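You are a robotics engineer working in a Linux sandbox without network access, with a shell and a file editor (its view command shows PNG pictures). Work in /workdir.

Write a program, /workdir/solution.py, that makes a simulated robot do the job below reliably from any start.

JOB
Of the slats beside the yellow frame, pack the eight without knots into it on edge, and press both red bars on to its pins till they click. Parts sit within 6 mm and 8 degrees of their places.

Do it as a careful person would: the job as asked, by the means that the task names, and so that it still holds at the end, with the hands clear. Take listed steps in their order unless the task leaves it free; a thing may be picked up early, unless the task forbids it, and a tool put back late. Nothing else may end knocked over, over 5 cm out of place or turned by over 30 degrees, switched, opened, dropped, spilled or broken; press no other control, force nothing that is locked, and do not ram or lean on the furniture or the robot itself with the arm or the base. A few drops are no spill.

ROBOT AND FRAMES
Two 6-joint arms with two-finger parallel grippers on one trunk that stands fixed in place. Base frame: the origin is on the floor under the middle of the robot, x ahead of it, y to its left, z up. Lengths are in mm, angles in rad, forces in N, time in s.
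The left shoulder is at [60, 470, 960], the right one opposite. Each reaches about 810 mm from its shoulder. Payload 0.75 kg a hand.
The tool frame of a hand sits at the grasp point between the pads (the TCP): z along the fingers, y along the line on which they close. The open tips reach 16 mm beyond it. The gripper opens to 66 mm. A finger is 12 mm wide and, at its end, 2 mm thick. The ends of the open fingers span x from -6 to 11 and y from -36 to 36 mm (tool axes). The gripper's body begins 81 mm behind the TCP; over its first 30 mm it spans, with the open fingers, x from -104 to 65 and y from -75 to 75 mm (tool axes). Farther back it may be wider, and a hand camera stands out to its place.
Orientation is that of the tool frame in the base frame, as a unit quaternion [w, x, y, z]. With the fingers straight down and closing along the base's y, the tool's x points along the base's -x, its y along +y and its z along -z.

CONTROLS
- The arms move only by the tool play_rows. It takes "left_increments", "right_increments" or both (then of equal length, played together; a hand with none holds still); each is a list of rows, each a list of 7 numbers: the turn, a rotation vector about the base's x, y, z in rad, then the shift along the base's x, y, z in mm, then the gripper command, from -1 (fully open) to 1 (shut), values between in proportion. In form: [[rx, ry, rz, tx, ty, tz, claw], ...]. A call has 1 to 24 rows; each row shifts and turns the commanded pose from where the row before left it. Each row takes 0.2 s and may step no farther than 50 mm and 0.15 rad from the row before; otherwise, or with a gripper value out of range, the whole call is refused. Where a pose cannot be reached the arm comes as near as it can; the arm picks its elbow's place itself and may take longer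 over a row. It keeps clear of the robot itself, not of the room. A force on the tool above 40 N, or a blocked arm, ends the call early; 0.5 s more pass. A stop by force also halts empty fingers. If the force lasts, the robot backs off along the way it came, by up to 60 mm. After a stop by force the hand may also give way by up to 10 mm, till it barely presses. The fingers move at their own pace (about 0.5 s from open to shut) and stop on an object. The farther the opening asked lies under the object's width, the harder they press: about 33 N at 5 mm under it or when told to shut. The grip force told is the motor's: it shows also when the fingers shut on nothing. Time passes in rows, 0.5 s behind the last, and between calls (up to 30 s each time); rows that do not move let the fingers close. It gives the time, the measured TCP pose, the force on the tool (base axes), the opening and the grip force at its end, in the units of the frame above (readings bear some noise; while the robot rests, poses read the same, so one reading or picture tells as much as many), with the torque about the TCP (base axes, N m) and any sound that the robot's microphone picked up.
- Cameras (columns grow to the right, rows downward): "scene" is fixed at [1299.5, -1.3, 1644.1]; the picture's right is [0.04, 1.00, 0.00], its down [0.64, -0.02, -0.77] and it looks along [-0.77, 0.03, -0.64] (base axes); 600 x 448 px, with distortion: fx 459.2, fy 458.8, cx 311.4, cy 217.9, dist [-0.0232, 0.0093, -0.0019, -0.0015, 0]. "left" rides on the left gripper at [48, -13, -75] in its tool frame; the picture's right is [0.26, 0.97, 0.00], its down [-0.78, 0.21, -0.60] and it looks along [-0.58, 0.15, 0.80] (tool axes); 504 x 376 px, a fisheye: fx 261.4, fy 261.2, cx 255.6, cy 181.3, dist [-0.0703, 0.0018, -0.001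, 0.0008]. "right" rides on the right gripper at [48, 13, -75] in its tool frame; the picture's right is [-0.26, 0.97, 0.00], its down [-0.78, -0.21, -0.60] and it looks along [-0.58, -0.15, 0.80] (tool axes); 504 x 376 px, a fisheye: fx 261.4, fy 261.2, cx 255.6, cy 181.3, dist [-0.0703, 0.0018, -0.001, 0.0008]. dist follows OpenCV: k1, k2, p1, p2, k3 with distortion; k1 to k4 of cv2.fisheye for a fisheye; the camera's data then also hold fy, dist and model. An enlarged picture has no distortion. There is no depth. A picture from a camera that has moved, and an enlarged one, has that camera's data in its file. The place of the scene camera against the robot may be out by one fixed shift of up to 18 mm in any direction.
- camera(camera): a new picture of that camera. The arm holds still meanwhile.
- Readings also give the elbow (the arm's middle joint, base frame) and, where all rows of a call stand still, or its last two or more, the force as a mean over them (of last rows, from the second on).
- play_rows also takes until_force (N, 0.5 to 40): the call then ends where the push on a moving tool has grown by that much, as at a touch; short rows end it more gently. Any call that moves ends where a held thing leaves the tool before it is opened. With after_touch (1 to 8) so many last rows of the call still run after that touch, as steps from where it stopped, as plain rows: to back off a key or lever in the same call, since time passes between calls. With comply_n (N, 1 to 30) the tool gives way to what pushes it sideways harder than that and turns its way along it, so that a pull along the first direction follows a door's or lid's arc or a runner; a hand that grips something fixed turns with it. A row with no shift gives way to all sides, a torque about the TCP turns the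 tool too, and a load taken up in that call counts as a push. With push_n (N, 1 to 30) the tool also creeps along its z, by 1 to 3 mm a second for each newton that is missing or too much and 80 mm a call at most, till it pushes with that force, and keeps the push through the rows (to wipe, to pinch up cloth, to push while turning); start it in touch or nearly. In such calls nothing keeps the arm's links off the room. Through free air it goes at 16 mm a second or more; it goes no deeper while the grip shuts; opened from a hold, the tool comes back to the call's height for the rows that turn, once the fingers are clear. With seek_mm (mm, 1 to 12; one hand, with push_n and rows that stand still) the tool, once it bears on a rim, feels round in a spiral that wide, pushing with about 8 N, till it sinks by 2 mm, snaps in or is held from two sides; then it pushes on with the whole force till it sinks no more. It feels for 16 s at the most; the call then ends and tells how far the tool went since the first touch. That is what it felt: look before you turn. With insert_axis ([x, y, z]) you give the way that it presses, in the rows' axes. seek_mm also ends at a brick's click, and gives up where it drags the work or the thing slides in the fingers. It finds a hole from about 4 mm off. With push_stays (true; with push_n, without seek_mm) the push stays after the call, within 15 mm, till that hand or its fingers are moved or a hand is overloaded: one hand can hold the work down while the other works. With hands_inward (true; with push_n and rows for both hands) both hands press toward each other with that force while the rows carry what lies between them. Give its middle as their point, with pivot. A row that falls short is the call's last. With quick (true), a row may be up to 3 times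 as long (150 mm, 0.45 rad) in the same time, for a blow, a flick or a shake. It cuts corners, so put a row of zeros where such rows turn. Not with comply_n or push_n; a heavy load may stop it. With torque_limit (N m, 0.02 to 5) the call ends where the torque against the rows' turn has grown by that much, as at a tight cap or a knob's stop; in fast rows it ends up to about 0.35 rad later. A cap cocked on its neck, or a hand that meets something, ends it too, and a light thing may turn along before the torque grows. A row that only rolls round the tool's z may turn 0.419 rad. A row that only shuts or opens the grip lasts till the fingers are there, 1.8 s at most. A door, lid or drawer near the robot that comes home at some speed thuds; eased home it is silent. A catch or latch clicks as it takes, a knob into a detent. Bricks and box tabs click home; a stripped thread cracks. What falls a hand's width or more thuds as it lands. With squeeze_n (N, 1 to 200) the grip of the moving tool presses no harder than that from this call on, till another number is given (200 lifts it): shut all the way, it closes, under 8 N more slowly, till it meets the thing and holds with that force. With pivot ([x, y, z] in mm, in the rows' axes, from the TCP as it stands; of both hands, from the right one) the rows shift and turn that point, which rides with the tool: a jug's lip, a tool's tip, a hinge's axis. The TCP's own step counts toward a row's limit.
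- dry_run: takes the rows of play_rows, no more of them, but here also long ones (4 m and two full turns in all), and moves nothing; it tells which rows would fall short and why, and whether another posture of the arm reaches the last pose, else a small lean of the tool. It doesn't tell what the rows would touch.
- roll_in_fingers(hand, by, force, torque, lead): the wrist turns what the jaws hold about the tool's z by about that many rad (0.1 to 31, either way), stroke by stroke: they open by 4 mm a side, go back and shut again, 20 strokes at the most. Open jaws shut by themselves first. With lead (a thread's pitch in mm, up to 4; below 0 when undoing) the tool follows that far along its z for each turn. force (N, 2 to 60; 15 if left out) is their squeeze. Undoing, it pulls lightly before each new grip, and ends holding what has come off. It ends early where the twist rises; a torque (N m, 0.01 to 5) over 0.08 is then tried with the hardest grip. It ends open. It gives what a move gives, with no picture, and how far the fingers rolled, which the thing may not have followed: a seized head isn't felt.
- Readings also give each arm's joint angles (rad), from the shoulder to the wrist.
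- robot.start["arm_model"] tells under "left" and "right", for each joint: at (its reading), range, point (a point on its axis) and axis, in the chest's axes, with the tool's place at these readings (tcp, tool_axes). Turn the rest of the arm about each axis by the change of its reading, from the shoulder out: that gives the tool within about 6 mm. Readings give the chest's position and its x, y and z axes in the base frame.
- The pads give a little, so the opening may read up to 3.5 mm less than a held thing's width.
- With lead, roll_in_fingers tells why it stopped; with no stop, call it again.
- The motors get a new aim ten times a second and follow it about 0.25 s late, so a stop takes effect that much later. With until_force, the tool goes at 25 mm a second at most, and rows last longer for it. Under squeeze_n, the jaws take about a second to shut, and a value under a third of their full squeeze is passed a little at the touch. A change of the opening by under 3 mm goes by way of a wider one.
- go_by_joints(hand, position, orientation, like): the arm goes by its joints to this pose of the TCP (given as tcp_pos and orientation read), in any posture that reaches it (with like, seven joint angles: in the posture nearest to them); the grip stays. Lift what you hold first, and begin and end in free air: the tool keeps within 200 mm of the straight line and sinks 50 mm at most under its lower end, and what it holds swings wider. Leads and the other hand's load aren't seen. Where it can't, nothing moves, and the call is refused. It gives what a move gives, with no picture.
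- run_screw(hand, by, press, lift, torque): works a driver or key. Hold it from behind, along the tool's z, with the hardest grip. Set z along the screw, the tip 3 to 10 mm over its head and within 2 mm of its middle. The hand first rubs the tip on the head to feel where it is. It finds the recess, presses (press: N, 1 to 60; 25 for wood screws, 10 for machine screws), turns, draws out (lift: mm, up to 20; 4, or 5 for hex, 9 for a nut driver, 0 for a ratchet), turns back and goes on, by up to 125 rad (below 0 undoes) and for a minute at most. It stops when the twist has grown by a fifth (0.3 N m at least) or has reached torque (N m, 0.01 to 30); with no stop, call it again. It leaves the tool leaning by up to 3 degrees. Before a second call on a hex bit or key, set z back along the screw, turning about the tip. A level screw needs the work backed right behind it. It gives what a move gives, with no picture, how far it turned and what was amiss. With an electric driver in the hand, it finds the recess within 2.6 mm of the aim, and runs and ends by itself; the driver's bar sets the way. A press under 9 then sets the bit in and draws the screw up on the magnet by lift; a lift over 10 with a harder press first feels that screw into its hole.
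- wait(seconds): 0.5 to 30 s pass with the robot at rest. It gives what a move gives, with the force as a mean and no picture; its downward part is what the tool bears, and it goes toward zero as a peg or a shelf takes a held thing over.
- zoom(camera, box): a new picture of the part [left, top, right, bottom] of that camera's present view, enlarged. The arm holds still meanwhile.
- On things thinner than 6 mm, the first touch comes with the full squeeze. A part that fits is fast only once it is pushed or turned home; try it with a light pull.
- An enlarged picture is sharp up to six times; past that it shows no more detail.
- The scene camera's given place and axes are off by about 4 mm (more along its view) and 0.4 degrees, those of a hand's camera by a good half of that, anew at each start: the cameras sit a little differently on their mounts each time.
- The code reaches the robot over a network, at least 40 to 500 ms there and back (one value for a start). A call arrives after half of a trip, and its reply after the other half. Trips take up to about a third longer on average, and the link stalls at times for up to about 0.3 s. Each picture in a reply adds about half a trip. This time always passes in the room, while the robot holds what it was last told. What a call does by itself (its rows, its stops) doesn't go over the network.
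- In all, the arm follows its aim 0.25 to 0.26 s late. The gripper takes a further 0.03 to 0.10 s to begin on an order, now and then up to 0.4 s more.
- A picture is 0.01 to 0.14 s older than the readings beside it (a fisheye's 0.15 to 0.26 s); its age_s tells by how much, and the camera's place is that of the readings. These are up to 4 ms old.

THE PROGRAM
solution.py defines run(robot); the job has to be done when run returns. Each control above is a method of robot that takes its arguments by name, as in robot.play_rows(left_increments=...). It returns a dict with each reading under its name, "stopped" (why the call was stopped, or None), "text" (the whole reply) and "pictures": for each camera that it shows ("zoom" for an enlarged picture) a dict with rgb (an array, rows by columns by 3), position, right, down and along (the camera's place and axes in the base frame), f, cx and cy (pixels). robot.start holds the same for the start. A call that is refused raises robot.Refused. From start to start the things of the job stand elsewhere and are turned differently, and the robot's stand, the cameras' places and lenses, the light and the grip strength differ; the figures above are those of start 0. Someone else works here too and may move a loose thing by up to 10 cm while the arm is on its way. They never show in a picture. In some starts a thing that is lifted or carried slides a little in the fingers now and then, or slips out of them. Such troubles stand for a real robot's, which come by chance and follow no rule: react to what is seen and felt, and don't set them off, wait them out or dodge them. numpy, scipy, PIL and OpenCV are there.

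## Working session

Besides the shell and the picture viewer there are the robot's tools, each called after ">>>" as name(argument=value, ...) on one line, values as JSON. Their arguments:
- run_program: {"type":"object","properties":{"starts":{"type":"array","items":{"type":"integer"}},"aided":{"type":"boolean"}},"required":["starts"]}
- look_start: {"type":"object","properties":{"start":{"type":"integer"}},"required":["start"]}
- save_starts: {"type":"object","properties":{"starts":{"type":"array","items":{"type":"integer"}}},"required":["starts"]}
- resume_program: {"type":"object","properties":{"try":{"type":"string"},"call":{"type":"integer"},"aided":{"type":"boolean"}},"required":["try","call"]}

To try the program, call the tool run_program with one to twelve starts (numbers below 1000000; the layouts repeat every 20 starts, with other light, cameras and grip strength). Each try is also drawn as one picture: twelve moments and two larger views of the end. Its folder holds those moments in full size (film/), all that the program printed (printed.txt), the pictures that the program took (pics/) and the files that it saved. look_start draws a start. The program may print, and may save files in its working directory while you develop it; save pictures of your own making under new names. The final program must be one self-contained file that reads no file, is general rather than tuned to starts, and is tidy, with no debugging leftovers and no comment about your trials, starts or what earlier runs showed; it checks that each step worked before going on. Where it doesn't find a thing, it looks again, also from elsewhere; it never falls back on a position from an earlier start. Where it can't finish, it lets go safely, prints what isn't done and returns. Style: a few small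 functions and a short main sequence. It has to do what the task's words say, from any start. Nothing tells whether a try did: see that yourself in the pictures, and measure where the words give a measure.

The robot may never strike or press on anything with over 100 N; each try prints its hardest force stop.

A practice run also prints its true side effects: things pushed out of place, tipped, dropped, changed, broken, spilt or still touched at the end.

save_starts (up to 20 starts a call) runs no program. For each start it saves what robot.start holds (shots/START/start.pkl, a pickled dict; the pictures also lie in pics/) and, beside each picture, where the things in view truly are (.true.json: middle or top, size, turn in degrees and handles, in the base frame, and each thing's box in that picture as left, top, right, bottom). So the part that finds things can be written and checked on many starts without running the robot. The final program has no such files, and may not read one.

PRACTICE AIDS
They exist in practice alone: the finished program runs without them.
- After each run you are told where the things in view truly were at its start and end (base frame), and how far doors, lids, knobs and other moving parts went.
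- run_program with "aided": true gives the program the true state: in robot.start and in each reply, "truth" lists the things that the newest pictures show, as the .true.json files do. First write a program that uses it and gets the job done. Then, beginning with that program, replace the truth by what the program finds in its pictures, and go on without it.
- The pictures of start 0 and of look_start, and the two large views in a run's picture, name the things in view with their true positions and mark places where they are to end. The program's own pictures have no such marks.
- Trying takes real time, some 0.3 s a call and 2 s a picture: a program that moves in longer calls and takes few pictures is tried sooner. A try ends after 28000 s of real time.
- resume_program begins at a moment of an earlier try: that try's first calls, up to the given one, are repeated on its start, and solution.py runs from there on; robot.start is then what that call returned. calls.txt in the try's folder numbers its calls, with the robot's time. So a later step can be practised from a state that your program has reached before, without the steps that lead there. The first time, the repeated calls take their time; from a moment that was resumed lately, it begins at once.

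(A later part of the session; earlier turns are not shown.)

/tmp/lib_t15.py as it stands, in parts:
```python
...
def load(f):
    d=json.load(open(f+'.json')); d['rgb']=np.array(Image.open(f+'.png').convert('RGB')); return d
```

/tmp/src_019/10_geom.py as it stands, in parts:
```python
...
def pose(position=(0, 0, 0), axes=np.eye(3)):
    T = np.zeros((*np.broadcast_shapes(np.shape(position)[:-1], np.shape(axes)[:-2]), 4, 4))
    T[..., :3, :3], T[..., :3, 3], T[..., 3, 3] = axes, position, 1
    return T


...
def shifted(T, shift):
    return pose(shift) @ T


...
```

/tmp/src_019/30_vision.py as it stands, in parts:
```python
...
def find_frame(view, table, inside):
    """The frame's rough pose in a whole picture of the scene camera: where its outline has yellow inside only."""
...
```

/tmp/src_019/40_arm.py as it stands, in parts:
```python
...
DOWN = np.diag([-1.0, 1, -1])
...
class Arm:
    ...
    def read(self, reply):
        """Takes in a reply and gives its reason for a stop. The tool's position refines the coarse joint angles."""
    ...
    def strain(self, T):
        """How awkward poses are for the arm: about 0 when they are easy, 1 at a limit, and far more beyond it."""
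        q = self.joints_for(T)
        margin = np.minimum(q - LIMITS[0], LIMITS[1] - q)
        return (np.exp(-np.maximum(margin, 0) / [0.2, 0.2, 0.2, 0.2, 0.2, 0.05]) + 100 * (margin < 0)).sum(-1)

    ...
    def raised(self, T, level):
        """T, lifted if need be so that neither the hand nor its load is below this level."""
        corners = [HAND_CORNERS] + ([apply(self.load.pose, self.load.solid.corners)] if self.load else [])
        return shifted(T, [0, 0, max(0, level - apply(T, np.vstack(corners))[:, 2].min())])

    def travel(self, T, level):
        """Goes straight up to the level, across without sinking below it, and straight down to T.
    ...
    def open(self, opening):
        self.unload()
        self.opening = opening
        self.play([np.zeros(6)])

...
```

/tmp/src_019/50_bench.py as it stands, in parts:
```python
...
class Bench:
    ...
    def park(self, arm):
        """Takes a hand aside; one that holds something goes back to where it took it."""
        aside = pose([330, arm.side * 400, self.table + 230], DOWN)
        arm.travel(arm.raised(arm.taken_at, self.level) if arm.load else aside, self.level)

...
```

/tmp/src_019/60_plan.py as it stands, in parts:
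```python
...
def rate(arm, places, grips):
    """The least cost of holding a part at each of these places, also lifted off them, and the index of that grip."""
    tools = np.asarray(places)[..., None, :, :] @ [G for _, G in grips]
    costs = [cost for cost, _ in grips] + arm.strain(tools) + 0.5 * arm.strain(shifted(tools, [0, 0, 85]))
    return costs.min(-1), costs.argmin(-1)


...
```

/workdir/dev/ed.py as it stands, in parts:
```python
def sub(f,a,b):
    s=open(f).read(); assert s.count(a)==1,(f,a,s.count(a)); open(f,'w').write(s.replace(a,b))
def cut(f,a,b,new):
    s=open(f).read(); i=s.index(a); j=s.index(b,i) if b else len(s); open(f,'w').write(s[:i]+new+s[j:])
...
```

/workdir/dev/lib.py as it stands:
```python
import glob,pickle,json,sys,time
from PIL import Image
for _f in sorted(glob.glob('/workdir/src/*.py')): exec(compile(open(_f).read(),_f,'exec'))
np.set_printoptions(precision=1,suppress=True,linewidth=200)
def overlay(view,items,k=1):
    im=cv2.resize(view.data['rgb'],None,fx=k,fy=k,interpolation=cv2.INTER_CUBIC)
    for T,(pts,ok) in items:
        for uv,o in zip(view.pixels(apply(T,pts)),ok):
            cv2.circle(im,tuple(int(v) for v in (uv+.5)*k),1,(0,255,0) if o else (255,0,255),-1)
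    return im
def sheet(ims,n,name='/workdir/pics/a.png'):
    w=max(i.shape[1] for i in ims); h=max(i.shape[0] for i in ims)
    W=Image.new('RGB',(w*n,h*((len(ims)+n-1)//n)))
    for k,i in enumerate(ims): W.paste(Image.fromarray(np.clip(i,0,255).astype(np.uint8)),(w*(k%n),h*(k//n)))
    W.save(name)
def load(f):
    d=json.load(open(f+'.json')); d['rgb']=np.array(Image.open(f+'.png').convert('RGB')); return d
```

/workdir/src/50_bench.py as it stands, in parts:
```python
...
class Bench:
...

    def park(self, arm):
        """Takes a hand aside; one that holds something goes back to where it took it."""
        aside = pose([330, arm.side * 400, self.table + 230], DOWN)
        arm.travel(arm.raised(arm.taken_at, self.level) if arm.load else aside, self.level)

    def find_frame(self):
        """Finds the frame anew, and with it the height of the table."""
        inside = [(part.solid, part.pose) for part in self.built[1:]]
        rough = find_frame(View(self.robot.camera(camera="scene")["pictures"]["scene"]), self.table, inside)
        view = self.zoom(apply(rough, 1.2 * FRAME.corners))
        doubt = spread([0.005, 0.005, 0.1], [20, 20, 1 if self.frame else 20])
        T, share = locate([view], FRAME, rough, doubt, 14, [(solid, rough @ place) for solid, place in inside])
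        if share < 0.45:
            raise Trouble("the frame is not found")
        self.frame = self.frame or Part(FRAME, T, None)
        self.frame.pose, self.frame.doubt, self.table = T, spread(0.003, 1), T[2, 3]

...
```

```bash
cd /workdir && cat src/70_steps.py
```

```text
# ---------------------------------------------------------------- the steps

def pick(bench, arm, part, G):
    """Picks a loose part up with this grip. After one that lay on others, all of them have to be found anew."""
    def tool(height):
        return part.pose @ shifted(G, -height * upper_side(part.pose)[:, 2])

    arm.opening = span(part.solid, G) + 9
    arm.travel(tool(70), bench.level)
    bench.look([arm], [part])
    arm.move(tool(34))
    bench.look([arm], [part], 8)
    arm.settle(tool(18 + 6 * (upper_side(part.pose) is EDGE)))
    arm.move(tool(0), 5)
    bench.look([arm], [part], 6)
    bench.surveyed &= not bench.is_raised(part)
    arm.take(part, G)
    bench.loose.remove(part)
    arm.move(shifted(arm.place(), [0, 0, 30]))


def lay_down(bench, arm):
    """Puts what a hand holds back on the table."""
    T = plan_rest(bench, arm)
    arm.travel(shifted(T, [0, 0, 25]), bench.level)
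    arm.play([np.r_[0, 0, 0, 0, 0, -4]] * 7, until_force=10)
    arm.open(min(66, arm.width + 10))
    arm.withdraw()


def hand_over(bench, giver, taker, grips, place):
    """Passes the giver's load, which is on its way to this place in the frame, to the taker."""
    part, plans = giver.load, []
    on_edge = span(part.solid, grips[0][1]) < 20
    for alike in [part.pose @ pose(axes=turn(np.pi)) for turn in ((rz, rx, ry) if on_edge else (rz,))] + [part.pose]:
        part.pose = alike
        cost, G = second_grip(part.solid, inv(alike), grips)
        more, T = plan_meeting(bench, giver, taker, G, bench.frame.pose @ place)
        plans.append((cost + more, T, G, alike))
    _, T, G, part.pose = min(plans, key=lambda plan: plan[0])
    giver.travel(T @ inv(part.pose), bench.level)
    taker.opening = min(66, span(part.solid, G) + 20)
    taker.travel(part.place() @ G @ back(70), part.corners()[:, 2].max() + 15)
    bench.look([taker, giver], [part])
    taker.settle(part.place() @ G @ back(22), 2)
    bench.look([taker], [part], 8)
    taker.settle(part.place() @ G)
    taker.take(part, G)
    giver.open(min(66, giver.width + 16))
    giver.move(giver.place() @ back(70))
    bench.park(giver)


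def fetch(bench, part, place):
    """Brings a part into the placer's hand, gripped so that it reaches this place in the frame."""
    placer, helper = bench.placer, bench.helper
    relay = [(0, grip(part.solid, FACE, -0.27 * part.solid.size[0], 0.6, depth=21))]

    def last_grips():
        T = bench.frame.pose @ place
        return [(min(rate(placer, T, [(cost, G)])[0], 50 + cost) + crowding(bench, span(part.solid, G) + 6, T @ G), G)
                for cost, G in middle_grips(part.solid)]

    if not part.holder:
        side, least = upper_side(part.pose), min(cost for cost, _ in last_grips())
        ways = [(helper, end_grips(part.solid, side, last_grips())),
                (placer, end_grips(part.solid, side, [(1 + least, relay[0][1])]))]
        ways += [(placer, last_grips())] * int((side is EDGE) == (part.solid is SLAT) and least < 5)
        plans = [(*plan_pick(bench, arm, part, grips), arm) for arm, grips in ways]
        _, part.pose, G, arm = min(plans, key=lambda plan: plan[0])
        pick(bench, arm, part, G)
    if part.holder is placer and (abs(inv(part.pose)[0, 3]) > 25 or part.pose[2, 2] > 0.5):
        hand_over(bench, placer, helper, relay, place)
    if part.holder is helper:
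        draw_frame_near(bench)
        hand_over(bench, helper, placer, last_grips(), place)


def draw_frame_near(bench):
    """Draws the frame by its nearest post, if the placer would not reach the places that are left in it."""
    arm, frame, post = bench.placer, bench.frame, block(19.4, 15.8, 2 * POST_TOP, yellow)
    grips = [(0.6 * lean, pose([-PIN_X, arm.side * 70, 0]) @ grip(post, FACE, 0, lean, depth=30)) for lean in LEANS]
    for _ in range(3 if bench.surveyed and len(bench.packed) < 7 else 0):
        goal = plan_frame(bench, arm)
        if goal is None:
            return
        G = grips[rate(arm, frame.pose, grips)[1]][1]
        arm.opening = 36
        arm.travel(shifted(frame.pose @ G, [0, 0, 60]), bench.level)
        bench.look([arm], bench.built)
        arm.settle(frame.pose @ G, 2)
        arm.shut(post.size[1])
        arm.settle(goal @ G, 3, 4)
        arm.take_aim()
        arm.open(36)
        arm.move(shifted(arm.place(), [0, 0, 60]))
        frame.pose, frame.doubt = goal, spread([0.003, 0.003, 0.04], [5, 5, 1])
        bench.look([arm], bench.built, 25)
        bench.park(arm)


def guide(bench, slat):
    """Gives the tool's pose that holds the slat at a gap from the pack's face, at a height and a tilt."""
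    return lambda *where: bench.frame.pose @ next_slot(bench, *where) @ inv(slat.pose)


def let_go(bench, slat, place):
    """Opens the fingers from a slat that is to stand at this place in the frame, and sees that it does."""
    arm = bench.placer
    arm.open(20)
    slat.holder, slat.pose, slat.doubt = bench.frame, place, spread(0.02, 2)
    arm.move(shifted(arm.place(), [0, 0, 50]), 5)
    arm.open(66)
    bench.look([arm], [slat, *bench.built], 10)
    if bench.miss(slat, place)[2] > 6:
        raise Trouble("a slat does not stand on the frame's bed")


def stand(bench, slat):
    """Stands a slat on the frame's bed, with room for a finger between it and the pack."""
    arm, tool, gap = bench.placer, guide(bench, slat), min(19, GAP - 19 - 15 * len(bench.packed))
    fetch(bench, slat, next_slot(bench, gap))
    arm.travel(tool(gap - 5, 76), bench.level)
    bench.look([arm], [slat, *bench.built])
    arm.settle(tool(gap - 5, 60), 2)
    arm.move(tool(gap - 3, 26))
    bench.look([arm], [slat, *bench.built], 6)
    arm.settle(tool(gap - 1, 19))
    arm.settle(tool(gap, 0), 1, 4)
    bench.look([arm], [slat, *bench.built], 6)
    if bench.miss(slat, next_slot(bench, gap))[2] > 7:
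        raise Trouble("a slat does not go down into the frame")
    let_go(bench, slat, next_slot(bench, gap))


def close_up(bench, slat):
    """Pushes a standing slat, low down, till it is against the pack's face."""
    arm, side, home = bench.placer, bench.placer.side, next_slot(bench, 0)

    def tips(gap):
        return bench.frame.pose @ pose([0, bench.face + side * (17 + gap), BED + 16])

    G = pushers(side)[rate(arm, tips(0), pushers(side))[1]][1]
    for beyond in 2.5, 4, 5.5:
        gap = bench.miss(slat, home)[1]
        arm.opening = 0
        arm.travel(shifted(tips(gap + 8) @ G, [0, 0, 55]), bench.level)
        arm.settle(tips(gap + 8) @ G, 2)
        arm.move(tips(-beyond) @ G, 3)
        arm.move(tips(8) @ G)
        arm.move(shifted(tips(8) @ G, [0, 0, 65]))
        slat.pose, slat.doubt = shifted(home, [slat.pose[0, 3], 0, 0]), spread(0.02, 2)
        arm.open(66)
        bench.look([arm], [slat, *bench.built], 10)
        if bench.miss(slat, home)[1] < 3.5:
            return
    raise Trouble("a slat does not close up to the pack")


def tuck_in(bench, slat):
    """Puts the last slat into the gap: tilted, so that one edge goes in first, then upright, and lets it slide home."""
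    arm, tool, tilt = bench.placer, guide(bench, slat), -0.33
    fetch(bench, slat, next_slot(bench, 0, 30, tilt))
    arm.travel(tool(4, 76, tilt), bench.level)
    bench.look([arm], [slat, *bench.built])
    arm.settle(tool(4, 58, tilt))
    bench.look([arm], [slat, *bench.built], 6)
    arm.settle(tool(5, 55, tilt))
    arm.move(tool(5, 44, tilt), 3)
    arm.move(tool(0, 44, tilt), 2)
    arm.move(tool(0.5, 38, tilt / 2), 3)
    bench.look([arm], [slat, *bench.built], 6)
    if bench.miss(slat, next_slot(bench, 0, 38, tilt / 2))[2] > 9:
        raise Trouble("the last slat does not go into the gap")
    height = 28 - apply(inv(slat.pose), [[-6, 0, 16], [6, 0, 16]])[:, 1].min()
    arm.move(tool(2, height), 4)
    for _ in range(3):
        bench.look([arm], [slat, *bench.built], 6)
        if bench.miss(slat, next_slot(bench, 2, height))[::2].max() < 2:
            break
        arm.settle(tool(2, height))
    let_go(bench, slat, next_slot(bench, 2))


def stands_in_frame(bench, slat):
    """Whether a loose slat stands in the frame already, upright or leaning on the pack; if so, that is noted."""
    leeway = [0.31, 0.04, 0.2, 8, GAP - 15 * len(bench.packed) - 5, 4]
    for turn in np.eye(3), rx(np.pi), ry(np.pi), rz(np.pi):
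        T = inv(bench.frame.pose) @ slat.place() @ pose(axes=turn)
        if not slat.holder and (np.abs(step_between(next_slot(bench, 0, 0, -0.19), T)) < leeway).all():
            slat.holder, slat.pose = bench.frame, T
            bench.loose.remove(slat)
            return True
    return False


def pack(bench, slat):
    """Adds a slat to the pack."""
    last = len(bench.packed) == 7
    if not stands_in_frame(bench, slat):
        (tuck_in if last else stand)(bench, slat)
    if not last:
        close_up(bench, slat)
    slat.pose = pose(slat.pose[:3, 3] * [1, 1, 0] + [0, 0, BED + 25.5], rx(np.pi / 2))
    bench.set_packed([*bench.packed, slat])
    bench.park(bench.placer)


def press_on(bench, bar, place):
    """Sets the placer's bar on the pins at this place in the frame and presses it; tells whether it clicked."""
    def tool(height):
        return bench.frame.pose @ shifted(place, [0, 0, height]) @ inv(bar.pose)

    arm = bench.placer
    arm.travel(tool(34), bench.level)
    bench.look([arm], [bar, *bench.built])
    arm.settle(tool(19))
    bench.look([arm], [bar, *bench.built], 6)
    arm.settle(tool(17), 0.7)
    arm.clicked = False
    arm.move(tool(4), 3)
    for force, options in (10, {}), (12, {"seek_mm": 5}), (20, {}):
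        if not arm.clicked:
            arm.press(force, **options)
    return arm.clicked


def clip(bench, bar):
    """Clips a bar on the far pins, or else on the near ones. One that goes down without a click is turned over."""
    arm, place = bench.placer, seat(bench.placer.side, -PIN_X if bench.clipped else PIN_X)
    for turned in False, True:
        fetch(bench, bar, place)
        if press_on(bench, bar, place):
            break
        if turned or bench.miss(bar, place)[2] > 5:
            raise Trouble("a bar does not click")
        arm.withdraw()
        bar.pose = bar.pose @ pose(axes=FACE)
    arm.open(40)
    bar.holder, bar.pose, bar.doubt = bench.frame, place, spread(0.003, 0.5)
    bench.clipped.append(bar)
    arm.withdraw()
    bench.park(arm)


def next_part(bench):
    """The part that is in a hand; else one that lies on something; else the one nearest to the frame."""
    parts = [arm.load for arm in bench.arms if arm.load] or bench.usable()
    if not parts:
        raise Trouble("the next part is not found")
    beside = bench.frame.pose[1, 3] + 30 * bench.placer.side
    bench.current = min(parts, key=lambda part: (not bench.is_raised(part), abs(part.pose[1, 3] - beside)))
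    return bench.current


def clear_hands(bench, empty):
    """Takes the hands out of whatever they were at; if they are to be empty, they put down what they hold."""
    for arm in sorted(bench.arms, key=lambda arm: bool(arm.load)):
        if not arm.load:
            arm.open(min(66, max(arm.width + 6, 20)))
        arm.withdraw()
    for arm in sorted(bench.arms, key=lambda arm: bool(arm.load)):
        if arm.load and empty:
            lay_down(bench, arm)
        bench.park(arm)


def run(robot):
    bench, failures = Bench(robot), 0
    while failures < 9:
        try:
            if failures:
                clear_hands(bench, empty=failures > 1)
            if len(bench.clipped) == 2 or failures > 6:
                break
            if not bench.surveyed:
                bench.survey(in_doubt=failures > 1)
            part = next_part(bench)
            (pack if part.solid is SLAT else clip)(bench, part)
            failures = 0
        except (Trouble, robot.Refused) as trouble:
            print(trouble)
            bench.surveyed, failures = False, failures + 1
    if len(bench.clipped) < 2:
        print(f"Not done: only {len(bench.packed)} of 8 slats are packed and {len(bench.clipped)} of 2 bars are on.")
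```

```bash
cd /workdir && cat dev/hooks.py && echo ---- && cat dev/ed.py && echo ---- && cat dev/inject.py && echo ---- && cat dev/ev.sh && echo ---- && cat dev/replay.py && echo ---- && cat dev/flip.py && ls && ls runs 2>/dev/null | tail -20
```

```text
# ================================================================ dev hooks
import pickle, sys, traceback, base64, zlib
from PIL import Image
np.set_printoptions(precision=1, suppress=True, linewidth=250)
_log = open('log.txt', 'w', buffering=1)
class _D: calls = 0; clock = 0; truth = None; n = 0; bench = None; fits = None; keep = []
def L(*a): print(f'{_D.calls:4d} {_D.clock:6.1f}', *a, file=_log)
class _Proxy:
    def __init__(s, r): s._r = r; s.start = r.start; s.Refused = r.Refused
    def __getattr__(s, k):
        f = getattr(s._r, k)
        def g(**kw):
            r = f(**kw); _D.calls += 1; _D.clock = r.get('clock', _D.clock)
            if r.get('truth'): _D.truth = r['truth']
            _D.reply = r
            extra = [l for l in r['text'].split('\n') if not l.startswith(('clock', 'left', 'right', 'chest'))]
            if k not in ('camera', 'zoom') and (r['stopped'] or extra): L('REPLY', k, [e[:80] for e in extra])
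            return r
        return g
_fit = fit
def fit(sights, cov, reach):
    out = _fit(sights, cov, reach); _D.fits = (sights, out, [s[2](0 * out[0]) for s in sights], [s[2](out[0]) for s in sights]); return out
def _name(p): return 'slat' if p.solid is SLAT else 'bar' if p.solid is BAR else 'frame' if p.solid is FRAME else 'pack'
def _st(s): return np.r_[np.degrees(s[:3]), s[3:]]
_look = Bench.look
def look(self, arms, parts, *a, **k):
    before = [p.pose for p in parts]; who = sys._getframe(1).f_code.co_name
    try: return _look(self, arms, parts, *a, **k)
    finally:
        sights, (x, C, found), pre, post = _D.fits; _D.n += 1; ims = {}
        for s, f, T in zip(sights, found, post):
            im = ims.setdefault(id(s[0]), cv2.resize(s[0].data['rgb'], None, fx=1, fy=1).copy())
            for uv, ok in zip(s[0].pixels(apply(T, f[0])), f[1]):
                u, v = np.round(uv).astype(int)
                if 0 <= v < im.shape[0] and 0 <= u < im.shape[1]: im[v, u] = (0, 255, 0) if ok else (255, 0, 255)
        W = Image.new('RGB', (sum(i.shape[1] for i in ims.values()), max(i.shape[0] for i in ims.values()))); o = 0
        for i in ims.values(): W.paste(Image.fromarray(i), (o, 0)); o += i.shape[1]
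        W.save(f'look{_D.n:03d}.jpg', quality=92)
        L(f'look{_D.n:03d}', who, arms[0].hand[0] if arms else '', ' '.join(f'{f[1].sum()}/{len(f[1])}' for f in found), 'ends', *[f'{sum(f[1][abs(f[0][:, 0]) > p.solid.size[0] / 2 - 1].sum() for s, f in zip(sights, found) if s[1] is p.solid)}/{sum((abs(f[0][:, 0]) > p.solid.size[0] / 2 - 1).sum() for s, f in zip(sights, found) if s[1] is p.solid)}' for p in parts],
          'cam', _st(step_between(inv(pre[0]), inv(post[0]))), *[f'{_name(p)}{_st(step_between(b, p.pose))}' for p, b in zip(parts, before)])
        if who in ('stand', 'let_go', 'tuck_in', 'press_on', 'close_up') and len(parts) > 1:
            rel = inv(self.frame.pose) @ parts[0].place(); want = pose(axes=EDGE) if parts[0].solid is SLAT else seat(self.placer.side, 0)
            L('     in frame', rel[:3, 3], _st(step_between(want, rel))[:3])
            if _D.truth and any('frame' in t['name'] for t in _D.truth):
                f = [t for t in _D.truth if 'frame' in t['name']][0]; F = pose(np.array(f['centre']) - [0, 0, 40], rz(np.radians(f['yaw'] % 180 - 90)))
                near = [(apply(inv(F), t['centre']), t) for t in _D.truth if t is not f]
                L('     truth', *[f"{c}{(t.get('yaw', 0) - f['yaw']) % 180 - 90:.0f}/{t.get('tilt')}" for c, t in sorted(near, key=lambda n: n[0][1] * self.placer.side) if abs(c[1]) < 75 and abs(c[0]) < 100])
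Bench.look = look
_settle = Arm.settle
def settle(self, T, *a, **k):
    c = _D.calls; _settle(self, T, *a, **k); L('  settle', self.hand[0], _D.calls - c, _st(step_between(T, self.place())))
Arm.settle = settle
_move = Arm.move
def move(self, T, *a, **k):
    _move(self, T, *a, **k)
    if sys._getframe(1).f_code.co_name != 'settle': L('  move', self.hand[0], _st(step_between(T, self.place())), 'F', np.array(_D.reply[self.hand + '_contact_force']), 'w', self.width)
Arm.move = move
_shut = Arm.shut
def shut(self, *a, **k):
    T = self.place()
    try: _shut(self, *a, **k)
    finally: L('  shut', self.hand[0], self.width, _D.reply[self.hand + '_grasp_force'], _st(step_between(T, self.place())))
Arm.shut = shut
_open = Arm.open
def _opened(self, *a, **k):
    T = self.place(); _open(self, *a, **k); L('  open', self.hand[0], self.width, _st(step_between(T, self.place())))
Arm.open = _opened
_follow = Arm.follow; _jl = open('joints.txt', 'w', buffering=1)
def follow(self, path):
    q0, r0 = self.q, self.rising; who = sys._getframe(1).f_code.co_name; _follow(self, path)
    print(_D.calls, self.side, int(who == 'settle'), int(bool(self.load)), *np.round(np.r_[q0, path[-1], self.q, self.aim, self.rising, r0], 4), file=_jl)
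Arm.follow = follow
def _dump(b):
    def enc(o, seen):
        if isinstance(o, (Arm, Part, Bench)):
            if id(o) not in seen: seen[id(o)] = None; seen[id(o)] = (type(o).__name__, {k: enc(v, seen) for k, v in vars(o).items() if k not in ('robot', 'scene', 'reply')})
            return ('ref', id(o))
        if isinstance(o, Solid): return ([('solid', k) for k in ('SLAT', 'BAR', 'FRAME') if globals()[k] is o] + [('pack', o.boxes)])[0]
        if isinstance(o, list): return ('list', [enc(v, seen) for v in o])
        return ('val', o)
    seen = {}; root = enc(b, seen)
    pickle.dump((root, seen, {k: (v if k != 'rgb' else v * 0) for k, v in b.scene.data.items()}), open(f'state_{_D.calls}.pkl', 'wb'))
def _restore(blob, robot):
    root, seen, scene = pickle.loads(zlib.decompress(base64.b64decode(blob)))
    objs = {k: object.__new__(globals()[c]) for k, (c, _) in seen.items()}
    def dec(e): return objs[e[1]] if e[0] == 'ref' else globals()[e[1]] if e[0] == 'solid' else Solid(e[1], wood) if e[0] == 'pack' else [dec(v) for v in e[1]] if e[0] == 'list' else e[1]
    for k, (_, d) in seen.items(): vars(objs[k]).update({n: dec(v) for n, v in d.items()}); objs[k].robot = robot
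    b = dec(root); b.scene = View(scene); return b
def _step(name):
    f = globals()[name]
    def g(bench, *a, **k):
        _D.bench = bench
        if name in CHECKPOINTS: _dump(bench)
        L('==', name, len(bench.packed), *[x.hand for x in a if isinstance(x, Arm)])
        try: return f(bench, *a, **k)
        except Trouble as t:
            if not hasattr(t, 'told'):
                t.told = 1; L('TROUBLE', name, t, *[(a.hand[0], a.place()[:3, 3]) for a in bench.arms if a.load]); _truth(bench.robot, f'trouble{_D.calls}')
            raise
    globals()[name] = g
CHECKPOINTS = ('pack', 'clip')
for _n in ('pick', 'hand_over', 'pack', 'clip', 'lay_down'): _step(_n)
def _truth(robot, name):
    r = robot.camera(camera='scene'); Image.fromarray(r['pictures']['scene']['rgb']).save(name + '.jpg')
    odd = [x for x in r.get('truth') or [] if ('slat' in x['name'] or 'bar' in x['name']) and not (x['centre'][2] in (807, 808) and x.get('tilt', 0) in (0, 180)) and not (x['centre'][2] == 841 and abs(x.get('tilt', 0) - 90) < 3)]
    if odd: L('   odd', *[f"{x['name'][:3]}{x['centre']}/{x.get('yaw')}/{x.get('tilt')}" for x in odd])
_survey = Bench.survey
def survey(self, in_doubt=False):
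    _survey(self, in_doubt); _truth(self.robot, f'survey{_D.calls}'); L('survey', [int(sum(p.solid is o and (p.knots > KNOTTY) == k for p in self.loose)) for o, k in ((SLAT, 0), (SLAT, 1), (BAR, 0))], self.frame.pose[:3, 3], round(np.degrees(heading(self.frame.pose)), 1))
Bench.survey = survey
_search = Bench.search
def search(self, solids, y):
    out = list(_search(self, solids, y)); L('search', round(y), len(out)); return out
Bench.search = search
_pf = plan_frame
def plan_frame(b, a):
    T = _pf(b, a)
    if T is not None: L('== draw_frame_near', len(b.packed), (T - b.frame.pose)[:2, 3], round(np.degrees(heading(T) - heading(b.frame.pose))))
    return T
_np = next_part
def next_part(b):
    p = _np(b); T = p.place(); L('next', _name(p), T[:3, 3], round(np.degrees(heading(T))), round(np.degrees(np.arccos(min(1, abs(T[2, 2]))))), 'held' if p.holder else ''); return p
_run = run
def run(robot):
    try: (main if 'main' in globals() else _run)(_Proxy(robot))
    except Exception: L(traceback.format_exc()); print(traceback.format_exc()[-300:])
    L('END')
----
def sub(f,a,b):
    s=open(f).read(); assert s.count(a)==1,(f,a,s.count(a)); open(f,'w').write(s.replace(a,b))
def cut(f,a,b,new):
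    s=open(f).read(); i=s.index(a); j=s.index(b,i) if b else len(s); open(f,'w').write(s[:i]+new+s[j:])
P,V,A,B,N,S='src/20_parts.py src/30_vision.py src/40_arm.py src/50_bench.py src/60_plan.py src/70_steps.py'.split()
----

# ---- experiment: let go of parts on purpose
class _X: rng = None; n = 0
_play = Arm.play
def play(self, rows, **k):
    f = sys._getframe(1); names = []
    while f: names.append(f.f_code.co_name); f = f.f_back
    if _X.rng is None: _X.rng = np.random.default_rng(int(self.robot.start['pictures']['scene']['rgb'].sum()))
    if self.load and 'travel' in names and not {'park', 'lay_down'} & set(names) and _X.n < 6 and _X.rng.random() < CHANCE:
        cut = max(1, int(len(rows) * _X.rng.uniform(0.05, 1))); _X.n += 1
        _play(self, rows[:cut]); self.opening = min(66, self.width + 7)
        L('DROP', _name(self.load), cut, len(rows), self.load.place()[:3, 3], [n for n in names if n in ('hand_over', 'stand', 'tuck_in', 'clip')]); _play(self, rows[cut:cut + 3] + [np.zeros(6)])
        self.opening = 0; _play(self, [np.zeros(6)] * 2); self.aim = None
        return 'it left the tool'
    return _play(self, rows, **k)
Arm.play = play
CHANCE = 0.16
----
#!/bin/bash
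# ev.sh RUN_START [from_call [to_call]] : events of a try
grep "TROUBLE\|odd\|DROP\|survey\|search\|next\|lay_down\|draw_frame\|Error\|stopped" runs/$1/log.txt | awk -v a=${2:-0} -v b=${3:-99999} '$1>=a && $1<=b' | sed -E 's/^ *([0-9]+) +[0-9.]+ +/\1 /; s/\.0([],/])/\1/g; s/array//; s/ +/ /g' | awk '/ search /{printf "%s ", "s"$3":"$4; next} {print}' | cut -c1-170
----
# rebuilds the surveys of a dev run offline: surveys(run) yields (call, bench, zooms, searches, odd)
exec(open('dev/lib.py').read())
import re,os,multiprocessing as mp
def restore(f):
    root,seen,scene=pickle.load(open(f,'rb')); objs={k:object.__new__(globals()[c]) for k,(c,_) in seen.items()}
    def dec(e): return objs[e[1]] if e[0]=='ref' else globals()[e[1]] if e[0]=='solid' else Solid(e[1],wood) if e[0]=='pack' else [dec(v) for v in e[1]] if e[0]=='list' else e[1]
    for k,(_,d) in seen.items(): vars(objs[k]).update({n:dec(v) for n,v in d.items()})
    b=dec(root); b.scene=View(scene); return b
def survey_calls(r): return [int(l.split()[0]) for l in open(f'runs/{r}/log.txt') if ' survey [' in l and os.path.exists(f'runs/{r}/state_{l.split()[0]}.pkl')]
def rebuild(r,c):
    d=f'runs/{r}'; log=open(d+'/log.txt').read().splitlines(); pics=sorted((int(os.path.basename(f).split('_')[0]),f[:-4]) for f in glob.glob(d+'/pics/*.png'))
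    pics=list(zip([int(l.split()[0]) for l in open(d+'/calls.txt') if l.split()[-1] in ('camera','zoom')],[f for n,f in pics if n],strict=True))
    b=restore(f'{d}/state_{c}.pkl'); states=sorted(int(f.split('_')[-1][:-4]) for f in glob.glob(d+'/state_*.pkl')); prev=[s for s in states if s<c]
    old=restore(f'{d}/state_{prev[-1]}.pkl') if prev else None
    b.loose,b.current=(old.loose,old.current) if old else ([],None)
    c0=max(n for n,f in pics if f.endswith('scene') and n<c); seq=[(n,f) for n,f in pics if c0<n<c][1:]
    if not prev: seq=seq[-6:]
    zs=[View(load(f)) for _,f in seq[:6]]; J=np.loadtxt(d+'/joints.txt'); S=[]
    ys=[float(l.split()[3]) for l in log if ' search ' in l and c0<int(l.split()[0])<c]
    for y,(_,z),(n,h) in zip(ys,seq[6::2],seq[7::2]):
        a=[a for a in b.arms if h.endswith(a.hand)][0]; a.q=J[(J[:,0]<n)&(J[:,1]==a.side)][-1,16:22]; v=View(load(h)); v.pose=a.camera(); S.append((y,[View(load(z)),v],a.place()))
    odd=[l.split('odd')[1] for l in log if l.split()[0]==str(c) and ' odd ' in l]
    return b,zs,S,odd
def brief(p): return f"{'s' if p.solid is SLAT else 'b'}{p.pose[:3,3].round().astype(int).tolist()}/{(np.degrees(heading(p.pose))+90)%180-90:.0f}/{np.degrees(np.arccos(min(1,abs(p.pose[2,2])))):.0f}".replace(' ','')
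def pool(f,items):
    cv2.setNumThreads(1)
    with mp.get_context('fork').Pool(2) as p:
        for r in p.imap(f,items): print(r,flush=True)
----

def main(robot):
    bench = Bench(robot); bench.survey(); draw_frame_near(bench)
    bar = min([p for p in bench.loose if p.solid is BAR], key=lambda p: p.pose[1, 3] * bench.placer.side)
    _, bar.pose, G = plan_pick(bench, bench.helper, bar, end_grips(BAR, FACE, middle_grips(BAR))); pick(bench, bench.helper, bar, G)
    bar.pose = bar.pose @ pose(axes=rx(np.pi)); clip(bench, bar)
    slat = next_part(bench); fetch(bench, slat, next_slot(bench, 19)); clear_hands(bench, True); bench.survey()
    bench.current = slat = max(bench.usable(), key=lambda p: p.pose[2, 3]); L('again', slat.pose[:3, 3]); fetch(bench, slat, next_slot(bench, 19)); clear_hands(bench, True); bench.survey()
__pycache__
build.sh
dev
fitframe.py
mont.py
pics
runs
shots
solution.py
src
start0
014_start24
014_start25
014_start28
014_start33
014_start34
014_start36
014_start37
014_start39
015_start48
016_start48
017_start51
018_start48
019_start51
019_start53
019_start54
019_start55
019_start56
019_start57
019_start58
019_start59
```

```bash
cd /workdir; cat dev/fake.py | head -120
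```

```text
# kinematic dry run of the plan on the true layouts; reports clearances and strains
exec(open('dev/lib.py').read())
class Fake:
    def __init__(s,start): s.start=start; s.r=dict(start); s.T={}; s.t=0; s.min={}; s.bench=None; s.tag=''
    def note(s,k,v):
        if v<s.min.get(k,(1e9,))[0]: s.min[k]=(round(float(v),2),s.tag)
    def put(s,h,T):
        a=[x for x in s.bench.arms if x.hand==h][0]; s.T[h]=T; q=a.inverse(inv(a.shoulder)@T)
        s.r[h+'_tcp_pos']=T[:3,3]; s.r[h+'_joint angles']=np.insert(q,2,0); s.r['stopped']=None
        s.note('q4',q[4]); s.note('q5',3.05-abs(q[5])); s.note('q2',q[2])
        return a
    def go_by_joints(s,hand,position,orientation,like):
        s.put(hand,pose(position,Rotation.from_quat(np.roll(orientation,-1)).as_matrix())); return s.r
    def play_rows(s,**k):
        (key,rows),=k.items(); h=key.split('_')[0]; s.t+=.7+.2*len(rows); b=s.bench
        for i,r in enumerate(rows):
            assert norm(r[:3])<=.15 and norm(r[3:6])<=50
            a=s.put(h,nudged(s.T[h],np.array(r[:6]))); T=s.T[h]
            if i%2 or b.frame is None: continue
            o=[x for x in b.arms if x is not a][0]; H=hand_shape(round(a.width)); O=hand_shape(round(o.width))
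            if norm(o.place()[:3,3]-T[:3,3])<400:
                s.note('hh',clearance(H,T,O,o.place()))
                if o.load and o.load.holder is o and (s.tag.endswith('travel') or s.tag.startswith('draw')): s.note('hl',clearance(H,T,o.load.solid,o.load.place()))
                if a.load and a.load.holder is a and s.tag.endswith('travel'): s.note('hl',clearance(O,o.place(),a.load.solid,T@a.load.pose))
            if T[2,3]<950 and not s.tag.startswith('draw'): s.note('hf',min(clearance(H,T,x,b.frame.pose) for x in(FRAME,PINS)))
            if a.load and a.load.holder is a: s.note('edge',(T@a.load.pose)[0,3]-b.row); s.note('high',800-(T@a.load.pose)[2,3])
            s.note('z',apply(T,HAND_CORNERS)[:,2].min()-800)
        g=rows[-1][6]
        if g<1: s.r[h+'_grip_width']=33*(1-g)
        return s.r
def tagged(f):
    def g(self,*a,**k):
        fr=sys._getframe(1); n=fr.f_code.co_name
        if n!='g' and n!='settle': robot.tag=f'{n}{len(robot.bench.packed)}.{f.__name__}'
        if f.__name__!='shut': robot.note('strain',-self.strain(a[0]))
        else: robot.r[self.hand+'_grip_width']=a[0]
        return f(self,*a,**k)
    return g
for n in('move','settle','travel','shut'): setattr(Arm,n,tagged(getattr(Arm,n)))
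def _press(a,*x,**k): a.clicked=True
Arm.press=_press
Bench.miss=lambda *a:np.zeros(3)
Fake.Refused=KeyError
Bench.look=lambda *a,**k:None
_init=Bench.__init__
def init(self,robot):
    _init(self,robot); robot.bench=self
    for a in self.arms: a.lags*=0
Bench.__init__=init
def survey(b):
    if b.frame: raise SystemExit('resurvey')
    for a in b.arms: b.park(a)
    for t in tr:
        T=pose(t['centre'],rz(np.radians(t.get('yaw',0))))
        if 'frame' in t['name']: b.frame=Part(FRAME,pose(np.array(t['centre'])-[0,0,40],rz(np.radians(t['yaw']%180-90))),None)
        if 'clean' in t['name']: b.loose.append(Part(SLAT,T,None))
        if 'knotty' in t['name']: b.loose.append(Part(SLAT,T,None)); b.loose[-1].knots=1
        if 'keeper' in t['name']: b.loose.append(Part(BAR,T,None))
_sv=Bench.survey
def sv(b,in_doubt):
    survey(b); b.surveyed=True; b.row=np.median([p.pose[0,3] for p in b.loose]); b.helper,b.placer=sorted(b.arms,key=lambda a:a.side*b.frame.pose[1,3])
Bench.survey=sv
_pf=plan_frame
def plan_frame(b,a):
    T=_pf(b,a); b.goal=T
    if T is not None: info.append(('drag',len(b.packed),(T-b.frame.pose)[:2,3].round(),round(np.degrees(heading(T)-heading(b.frame.pose)))))
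    return T
def ff(b): b.frame.pose=b.goal
Bench.find_frame=ff
_take=Arm.take
def take(a,p,G):
    b=robot.bench; w=inv(b.frame.pose)@a.place()@inv(G)
    if w[2,3]>50: meets.append(round(-b.placer.side*w[1,3]))
    info.append(f"{a.hand[0]}{'e' if span(p.solid,G)<20 else ''}{abs(G[0,3]+16*G[0,2]):.0f}/{np.degrees(np.arcsin(abs(G[0,2]))):.0f}{'f' if G[0,0]<0 else ''}"); _take(a,p,G)
Arm.take=take
for s in map(int,sys.argv[1:]):
    start=pickle.load(open(f'shots/{s}/start.pkl','rb')); tr=json.load(open(glob.glob(f'shots/{s}/pics/*scene.true.json')[0]))
    tr=tr if isinstance(tr,list) else tr['things']
    robot=Fake(start); info=[]; meets=[]; t0=time.time()
    try: run(robot)
    except (Trouble,SystemExit,ValueError) as e: print('FAIL',repr(e),robot.tag)
    print(s,round(robot.t),round(time.time()-t0),*[f'{k}={v}@{t}' for k,(v,t) in robot.min.items() if k not in('q4','q5','z')],'meet',min(meets),max(meets),[i for i in info if type(i)==tuple])
```

```bash
cd /workdir && python - <<'E'
exec(open('dev/ed.py').read())
cut(B,'    def park(self, arm):','    def find_frame(self):','''    def park(self, arm):
        """Takes a hand aside. One that holds something stays near where it took it, but not over the frame."""
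        def cost(T):
            nearness = 200 - norm((T @ arm.load.pose - self.frame.pose)[:2, 3])
            return arm.strain(T) + 0.002 * norm(T - arm.taken_at) + 0.02 * max(0, nearness)

        spot = pose([240, arm.side * 400, self.table + 230], DOWN)
        if arm.load:
            spot = min((arm.raised(shifted(arm.taken_at, [0, y, 0]), self.level) for y in range(-300, 301, 20)), key=cost)
        arm.travel(spot, self.level)

''')
sub(S,'range(3 if bench.surveyed and len(bench.packed) < 7 else 0)','range(3 if len(bench.packed) < 7 else 0)')
sub(S,'''        G = grips[rate(arm, frame.pose, grips)[1]][1]
        arm.opening = 36
''','''        G = grips[rate(arm, frame.pose, grips)[1]][1]
        bench.park(bench.helper)
        arm.opening = 36
''')
E
cat dev/t20.py; for s in 51 55 57; do echo == $s; dev/ev.sh 019_start$s | head -70; done
```

```text
exec(open('dev/replay.py').read())
ims=[]
for r,c in ('019_start57',739),('019_start57',874),('019_start55',518):
    b,zs,S,odd=rebuild(r,c); b2=restore(f'runs/{r}/state_{c}.pkl'); o=b.frame.pose[:3,3]*[1,0,1]+[-200,-700,15]
    im=top_view(zs,o,(190,700),2).astype(np.uint8).copy(); print(r,c,[(brief(p),round(float(p.knots),2)) for p in b2.loose if p.solid is SLAT])
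    for p in b2.loose:
        q=apply(p.pose,np.array([[1,1,0],[1,-1,0],[-1,-1,0],[-1,1,0]])*p.solid.size/2); cv2.polylines(im,[((q-o)[:,1::-1]/2).astype(np.int32)],True,(255,0,0) if p.knots>KNOTTY else (0,255,0),1)
    ims.append(cv2.resize(im,None,fx=1.7,fy=1.7))
sheet(ims,1,'/tmp/a.png')
== 51
38 survey [8, 2, 2] [567.8 -10.2 808.7] -0.3
38 next slat [ 606.1 -147. 816. ] 3 0 
52 DROP slat 20 22 [576.9 74.5 950.6] ['hand_over', 'stand']
54 TROUBLE hand_over a part slipped out of the right hand
55 odd cle[577, 88, 820]/79/6
s76:9 82 odd cle[577, 88, 820]/79/6
82 survey [8, 2, 2] [567.8 -10.2 808.7] -0.4
82 next slat [585.6 91.1 825. ] 79 5 
113 TROUBLE pack the right arm does not reach ('r', ([566.2, 33.3, 944.6]))
114 odd cle[568, 41, 918]/133/49
119 == lay_down 0 right
s-181:12 145 odd cle[559, -183, 825]/0/90
145 survey [8, 2, 2] [567.8 -10.2 808.7] -0.4
145 next slat [ 569. -180.6 833.6] 180 90 
176 DROP slat 3 13 [575.2 77.8 932.3] ['hand_over', 'stand']
178 TROUBLE hand_over a part slipped out of the left hand
179 odd cle[565, 69, 823]/108/1
s69:11 205 odd cle[565, 69, 823]/108/1
205 survey [7, 2, 2] [567.8 -10.2 808.7] -0.4
205 next slat [572.2 71.3 826.5] -72 2 
223 DROP slat 13 17 [578.7 68.6 932.1] ['hand_over', 'stand']
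225 TROUBLE hand_over a part slipped out of the left hand
226 odd cle[541, 31, 833]/128/89
s68:8 252 odd cle[541, 31, 833]/128/89
252 survey [8, 2, 2] [567.8 -10.3 808.6] -0.3
252 next slat [552.9 33.3 844.1] -51 88 
287 TROUBLE pack the right arm does not reach ('r', ([569.2, 38.7, 970.3]))
288 odd cle[563, 56, 958]/160/32
293 == lay_down 0 right
297 REPLY play_rows ['stopped in row 7 (right hand): the force on the tool changed by as much as was a']
s-182:12 319 odd cle[558, -184, 825]/0/90
319 survey [8, 2, 2] [567.8 -10.2 808.6] -0.3
319 next slat [ 568. -182. 832.7] 180 89 
368 TROUBLE pack the right arm does not reach ('r', ([566.8, 44.8, 934.4]))
369 odd cle[566, 57, 917]/147/40
374 == lay_down 0 right
s-181:13 400 odd cle[560, -183, 825]/-1/90
400 survey [8, 2, 2] [567.8 -10.2 808.6] -0.3
400 next slat [ 569. -181. 831.6] 180 90 
450 TROUBLE pack the right arm does not reach ('r', ([567.5, 47.3, 936.3]))
451 odd cle[568, 58, 916]/144/42
456 == lay_down 0 right
== 55
36 survey [8, 2, 2] [440.8 24.8 808.3] 1.7
36 next slat [485.3 166.9 815.7] -6 0 
70 DROP slat 11 18 [ 479.1 -124.1 949.2] ['hand_over', 'stand']
72 TROUBLE hand_over a part slipped out of the right hand
73 odd cle[488, -118, 822]/-81/0
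s-128:11 s-258:14 s2:2 s-388:14 s132:3 s-518:7 s262:5 s-648:0 s392:17 s522:8 s652:2 141 odd cle[488, -118, 822]/-81/0
141 survey [7, 2, 2] [440.7 24.7 808.3] 1.7
141 next slat [ 467.4 -119.9 815.7] 3 0 
209 next slat [508. 252.6 815.8] 4 0 
216 TROUBLE pick a part is not where it was expected
217 odd cle[500, -328, 823]/166/0
s253:6 s123:4 s383:14 s-7:2 s513:8 s-137:6 s643:1 s-267:14 275 odd cle[500, -328, 823]/166/0
275 survey [6, 2, 2] [440.6 24.8 808.1] 1.7
275 next slat [ 489.1 -346.6 826.7] -14 1 
350 survey [6, 2, 2] [440.5 24.9 807.9] 1.6
350 next slat [462.1 230.5 815.5] 5 0 
442 next slat [ 421.9 -281.1 815.2] -5 0 
456 DROP slat 7 20 [ 425.1 -272.2 912. ] ['hand_over', 'stand']
458 TROUBLE hand_over a part slipped out of the right hand
478 survey [5, 2, 2] [440.4 24.8 807.8] 1.6
478 next slat [ 428.7 -261.1 815.4] -6 0 
491 DROP slat 11 20 [ 451.3 -200.1 924.7] ['hand_over', 'stand']
493 TROUBLE hand_over a part slipped out of the right hand
s-151:6 518 survey [5, 2, 2] [440.3 24.8 807.6] 1.6
518 next slat [ 456.1 -246.6 823.5] 0 21 
521 TROUBLE pick a part is not where it was expected
s-247:11 545 survey [5, 2, 2] [440.2 24.8 807.5] 1.6
545 next slat [ 455.2 -246.6 816.1] 0 1 
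557 TROUBLE pick the right hand shut to 0 mm, not 50
s-247:14 s-377:13 s-117:11 592 survey [5, 2, 2] [440.2 24.7 807.4] 1.6
592 next slat [ 448.5 -230.6 822.1] 7 23 
596 TROUBLE pick a part is not where it was expected
s-231:15 s-361:13 s-101:7 631 survey [5, 2, 2] [440.1 24.7 807.4] 1.6
631 next slat [ 448.2 -230.5 822.4] -173 23 
635 TROUBLE pick a part is not where it was expected
s-230:16 s-360:13 s-100:9 670 survey [5, 2, 2] [440.1 24.7 807.3] 1.6
670 next slat [ 447.9 -230.6 822.3] 7 23 
674 TROUBLE pick a part is not where it was expected
== 57
s0:7 43 survey [7, 3, 2] [505.4 38.6 800.7] -2.2
43 next slat [374.7 -94.3 813.3] 4 23 
47 TROUBLE pick a part is not where it was expected
s-94:17 s-224:16 s36:8 s-354:12 s166:12 s-484:4 s296:18 s-614:0 s426:16 s556:7 s686:1 115 survey [7, 3, 2] [505.4 38.7 800.6] -2.2
115 next slat [439.5 196.2 808.2] -1 0 
151 == draw_frame_near 0 [-80. 120.] 6
155 look013 draw_frame_near l 333/376 516/579 ends 106/111 cam [-0.2 0.1 -0.3 -1.3 -1.1 0.7] frame[ 0.1 0. 0. 0.1 -0. -0.1]
168 look014 draw_frame_near l 327/352 529/573 ends 108/112 cam [-0.1 -0.1 2.2 -0.7 6.1 0.2] frame[ 0.1 0.1 -2.2 -1.9 -7.2 0.2]
171 DROP slat 14 26 [ 405.8 -107.7 937.6] ['hand_over', 'stand']
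173 TROUBLE hand_over a part slipped out of the right hand
174 odd cle[405, -96, 822]/-138/0
s-94:13 200 odd cle[405, -96, 822]/-138/0
200 survey [6, 2, 2] [423.5 151.5 800.8] 1.3
200 next slat [393.6 -80.3 817.1] 42 1 
216 DROP slat 5 19 [395.8 -82.4 904.9] ['hand_over', 'stand']
218 TROUBLE hand_over a part slipped out of the right hand
219 odd cle[410, -96, 822]/-136/0
s-77:10 244 odd cle[410, -96, 822]/-136/0
244 survey [6, 2, 2] [423.4 151.4 801. ] 1.3
244 next slat [398.2 -80.1 816.2] 44 1 
275 DROP slat 9 16 [433. 55.7 921.1] ['stand']
277 TROUBLE pack a part slipped out of the left hand
s100:5 s-30:5 s230:8 s-160:3 s360:16 s-290:3 s490:11 s-420:7 s620:2 s-550:1 s-680:0 346 survey [7, 3, 2] [423.5 151.3 801.1] 1.3
346 next slat [407.1 285.7 808.6] 0 0 
439 next slat [430.7 18.1 805.4] 9 1 
509 next slat [387.7 424.1 808.5] 0 0 
544 DROP slat 10 16 [404.4 -66.9 921.9] ['hand_over', 'stand']
546 TROUBLE hand_over a part slipped out of the right hand
s-65:3 s-195:4 s65:5 s-325:2 s195:1 s-455:2 s325:4 s-585:0 s455:9 s585:4 611 survey [5, 3, 2] [423.5 151.3 801.2] 1.3
611 next slat [407.6 -4. 807.7] 1 2 
680 next slat [380.9 -97.4 810.1] 5 0 
712 DROP slat 10 13 [422.8 149.7 921.1] ['stand']
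714 TROUBLE pack a part slipped out of the left hand
s157:8 739 survey [4, 3, 2] [423.6 151.2 801.3] 1.3
739 next slat [422.6 151.1 843.6] 1 89 
748 next slat [398.1 509.7 808.6] -2 0 
834 next slat [ 374.3 -243.9 808.7] 3 0 
848 DROP slat 8 19 [ 379.5 -214.8 906.6] ['hand_over', 'stand']
850 TROUBLE hand_over a part slipped out of the right hand
s-147:11 874 survey [2, 3, 2] [423.6 151.1 801.3] 1.3
874 next slat [ 386.4 -228.3 816.1] 2 22 
877 TROUBLE pick a part is not where it was expected
s-228:14 s-358:13 s-98:8 s-488:4 s32:0 s-618:1 s162:1 s292:3 s422:5 s552:0 s682:0 945 survey [2, 3, 2] [423.6 151.1 801.4] 1.3
945 next slat [ 385.9 -226. 808.5] 2 1 
961 TROUBLE pick the right hand shut to 0 mm, not 50
s-225:8 s-355:11 s-95:7 s-485:5 s35:2 1006 survey [3, 3, 2] [423.6 151. 801.4] 1.3
1006 next slat [434.5 108.8 880.4] 1 4 
1020 TROUBLE pick the left hand shut to 0 mm, not 50
s111:4 1047 survey [3, 3, 2] [423.6 151. 801.5] 1.3
1047 next slat [406.4 114.4 871.5] 1 3 
1051 TROUBLE pick a part is not where it was expected
s114:2 1076 survey [3, 3, 2] [423.6 151. 801.5] 1.3
1076 next slat [405.3 114.2 871.9] 1 3 
1080 TROUBLE pick a part is not where it was expected
s114:2 1107 survey [3, 3, 2] [423.7 151. 801.5] 1.3
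1107 next slat [405. 113.8 872.4] 1 3 
1111 TROUBLE pick a part is not where it was expected
```

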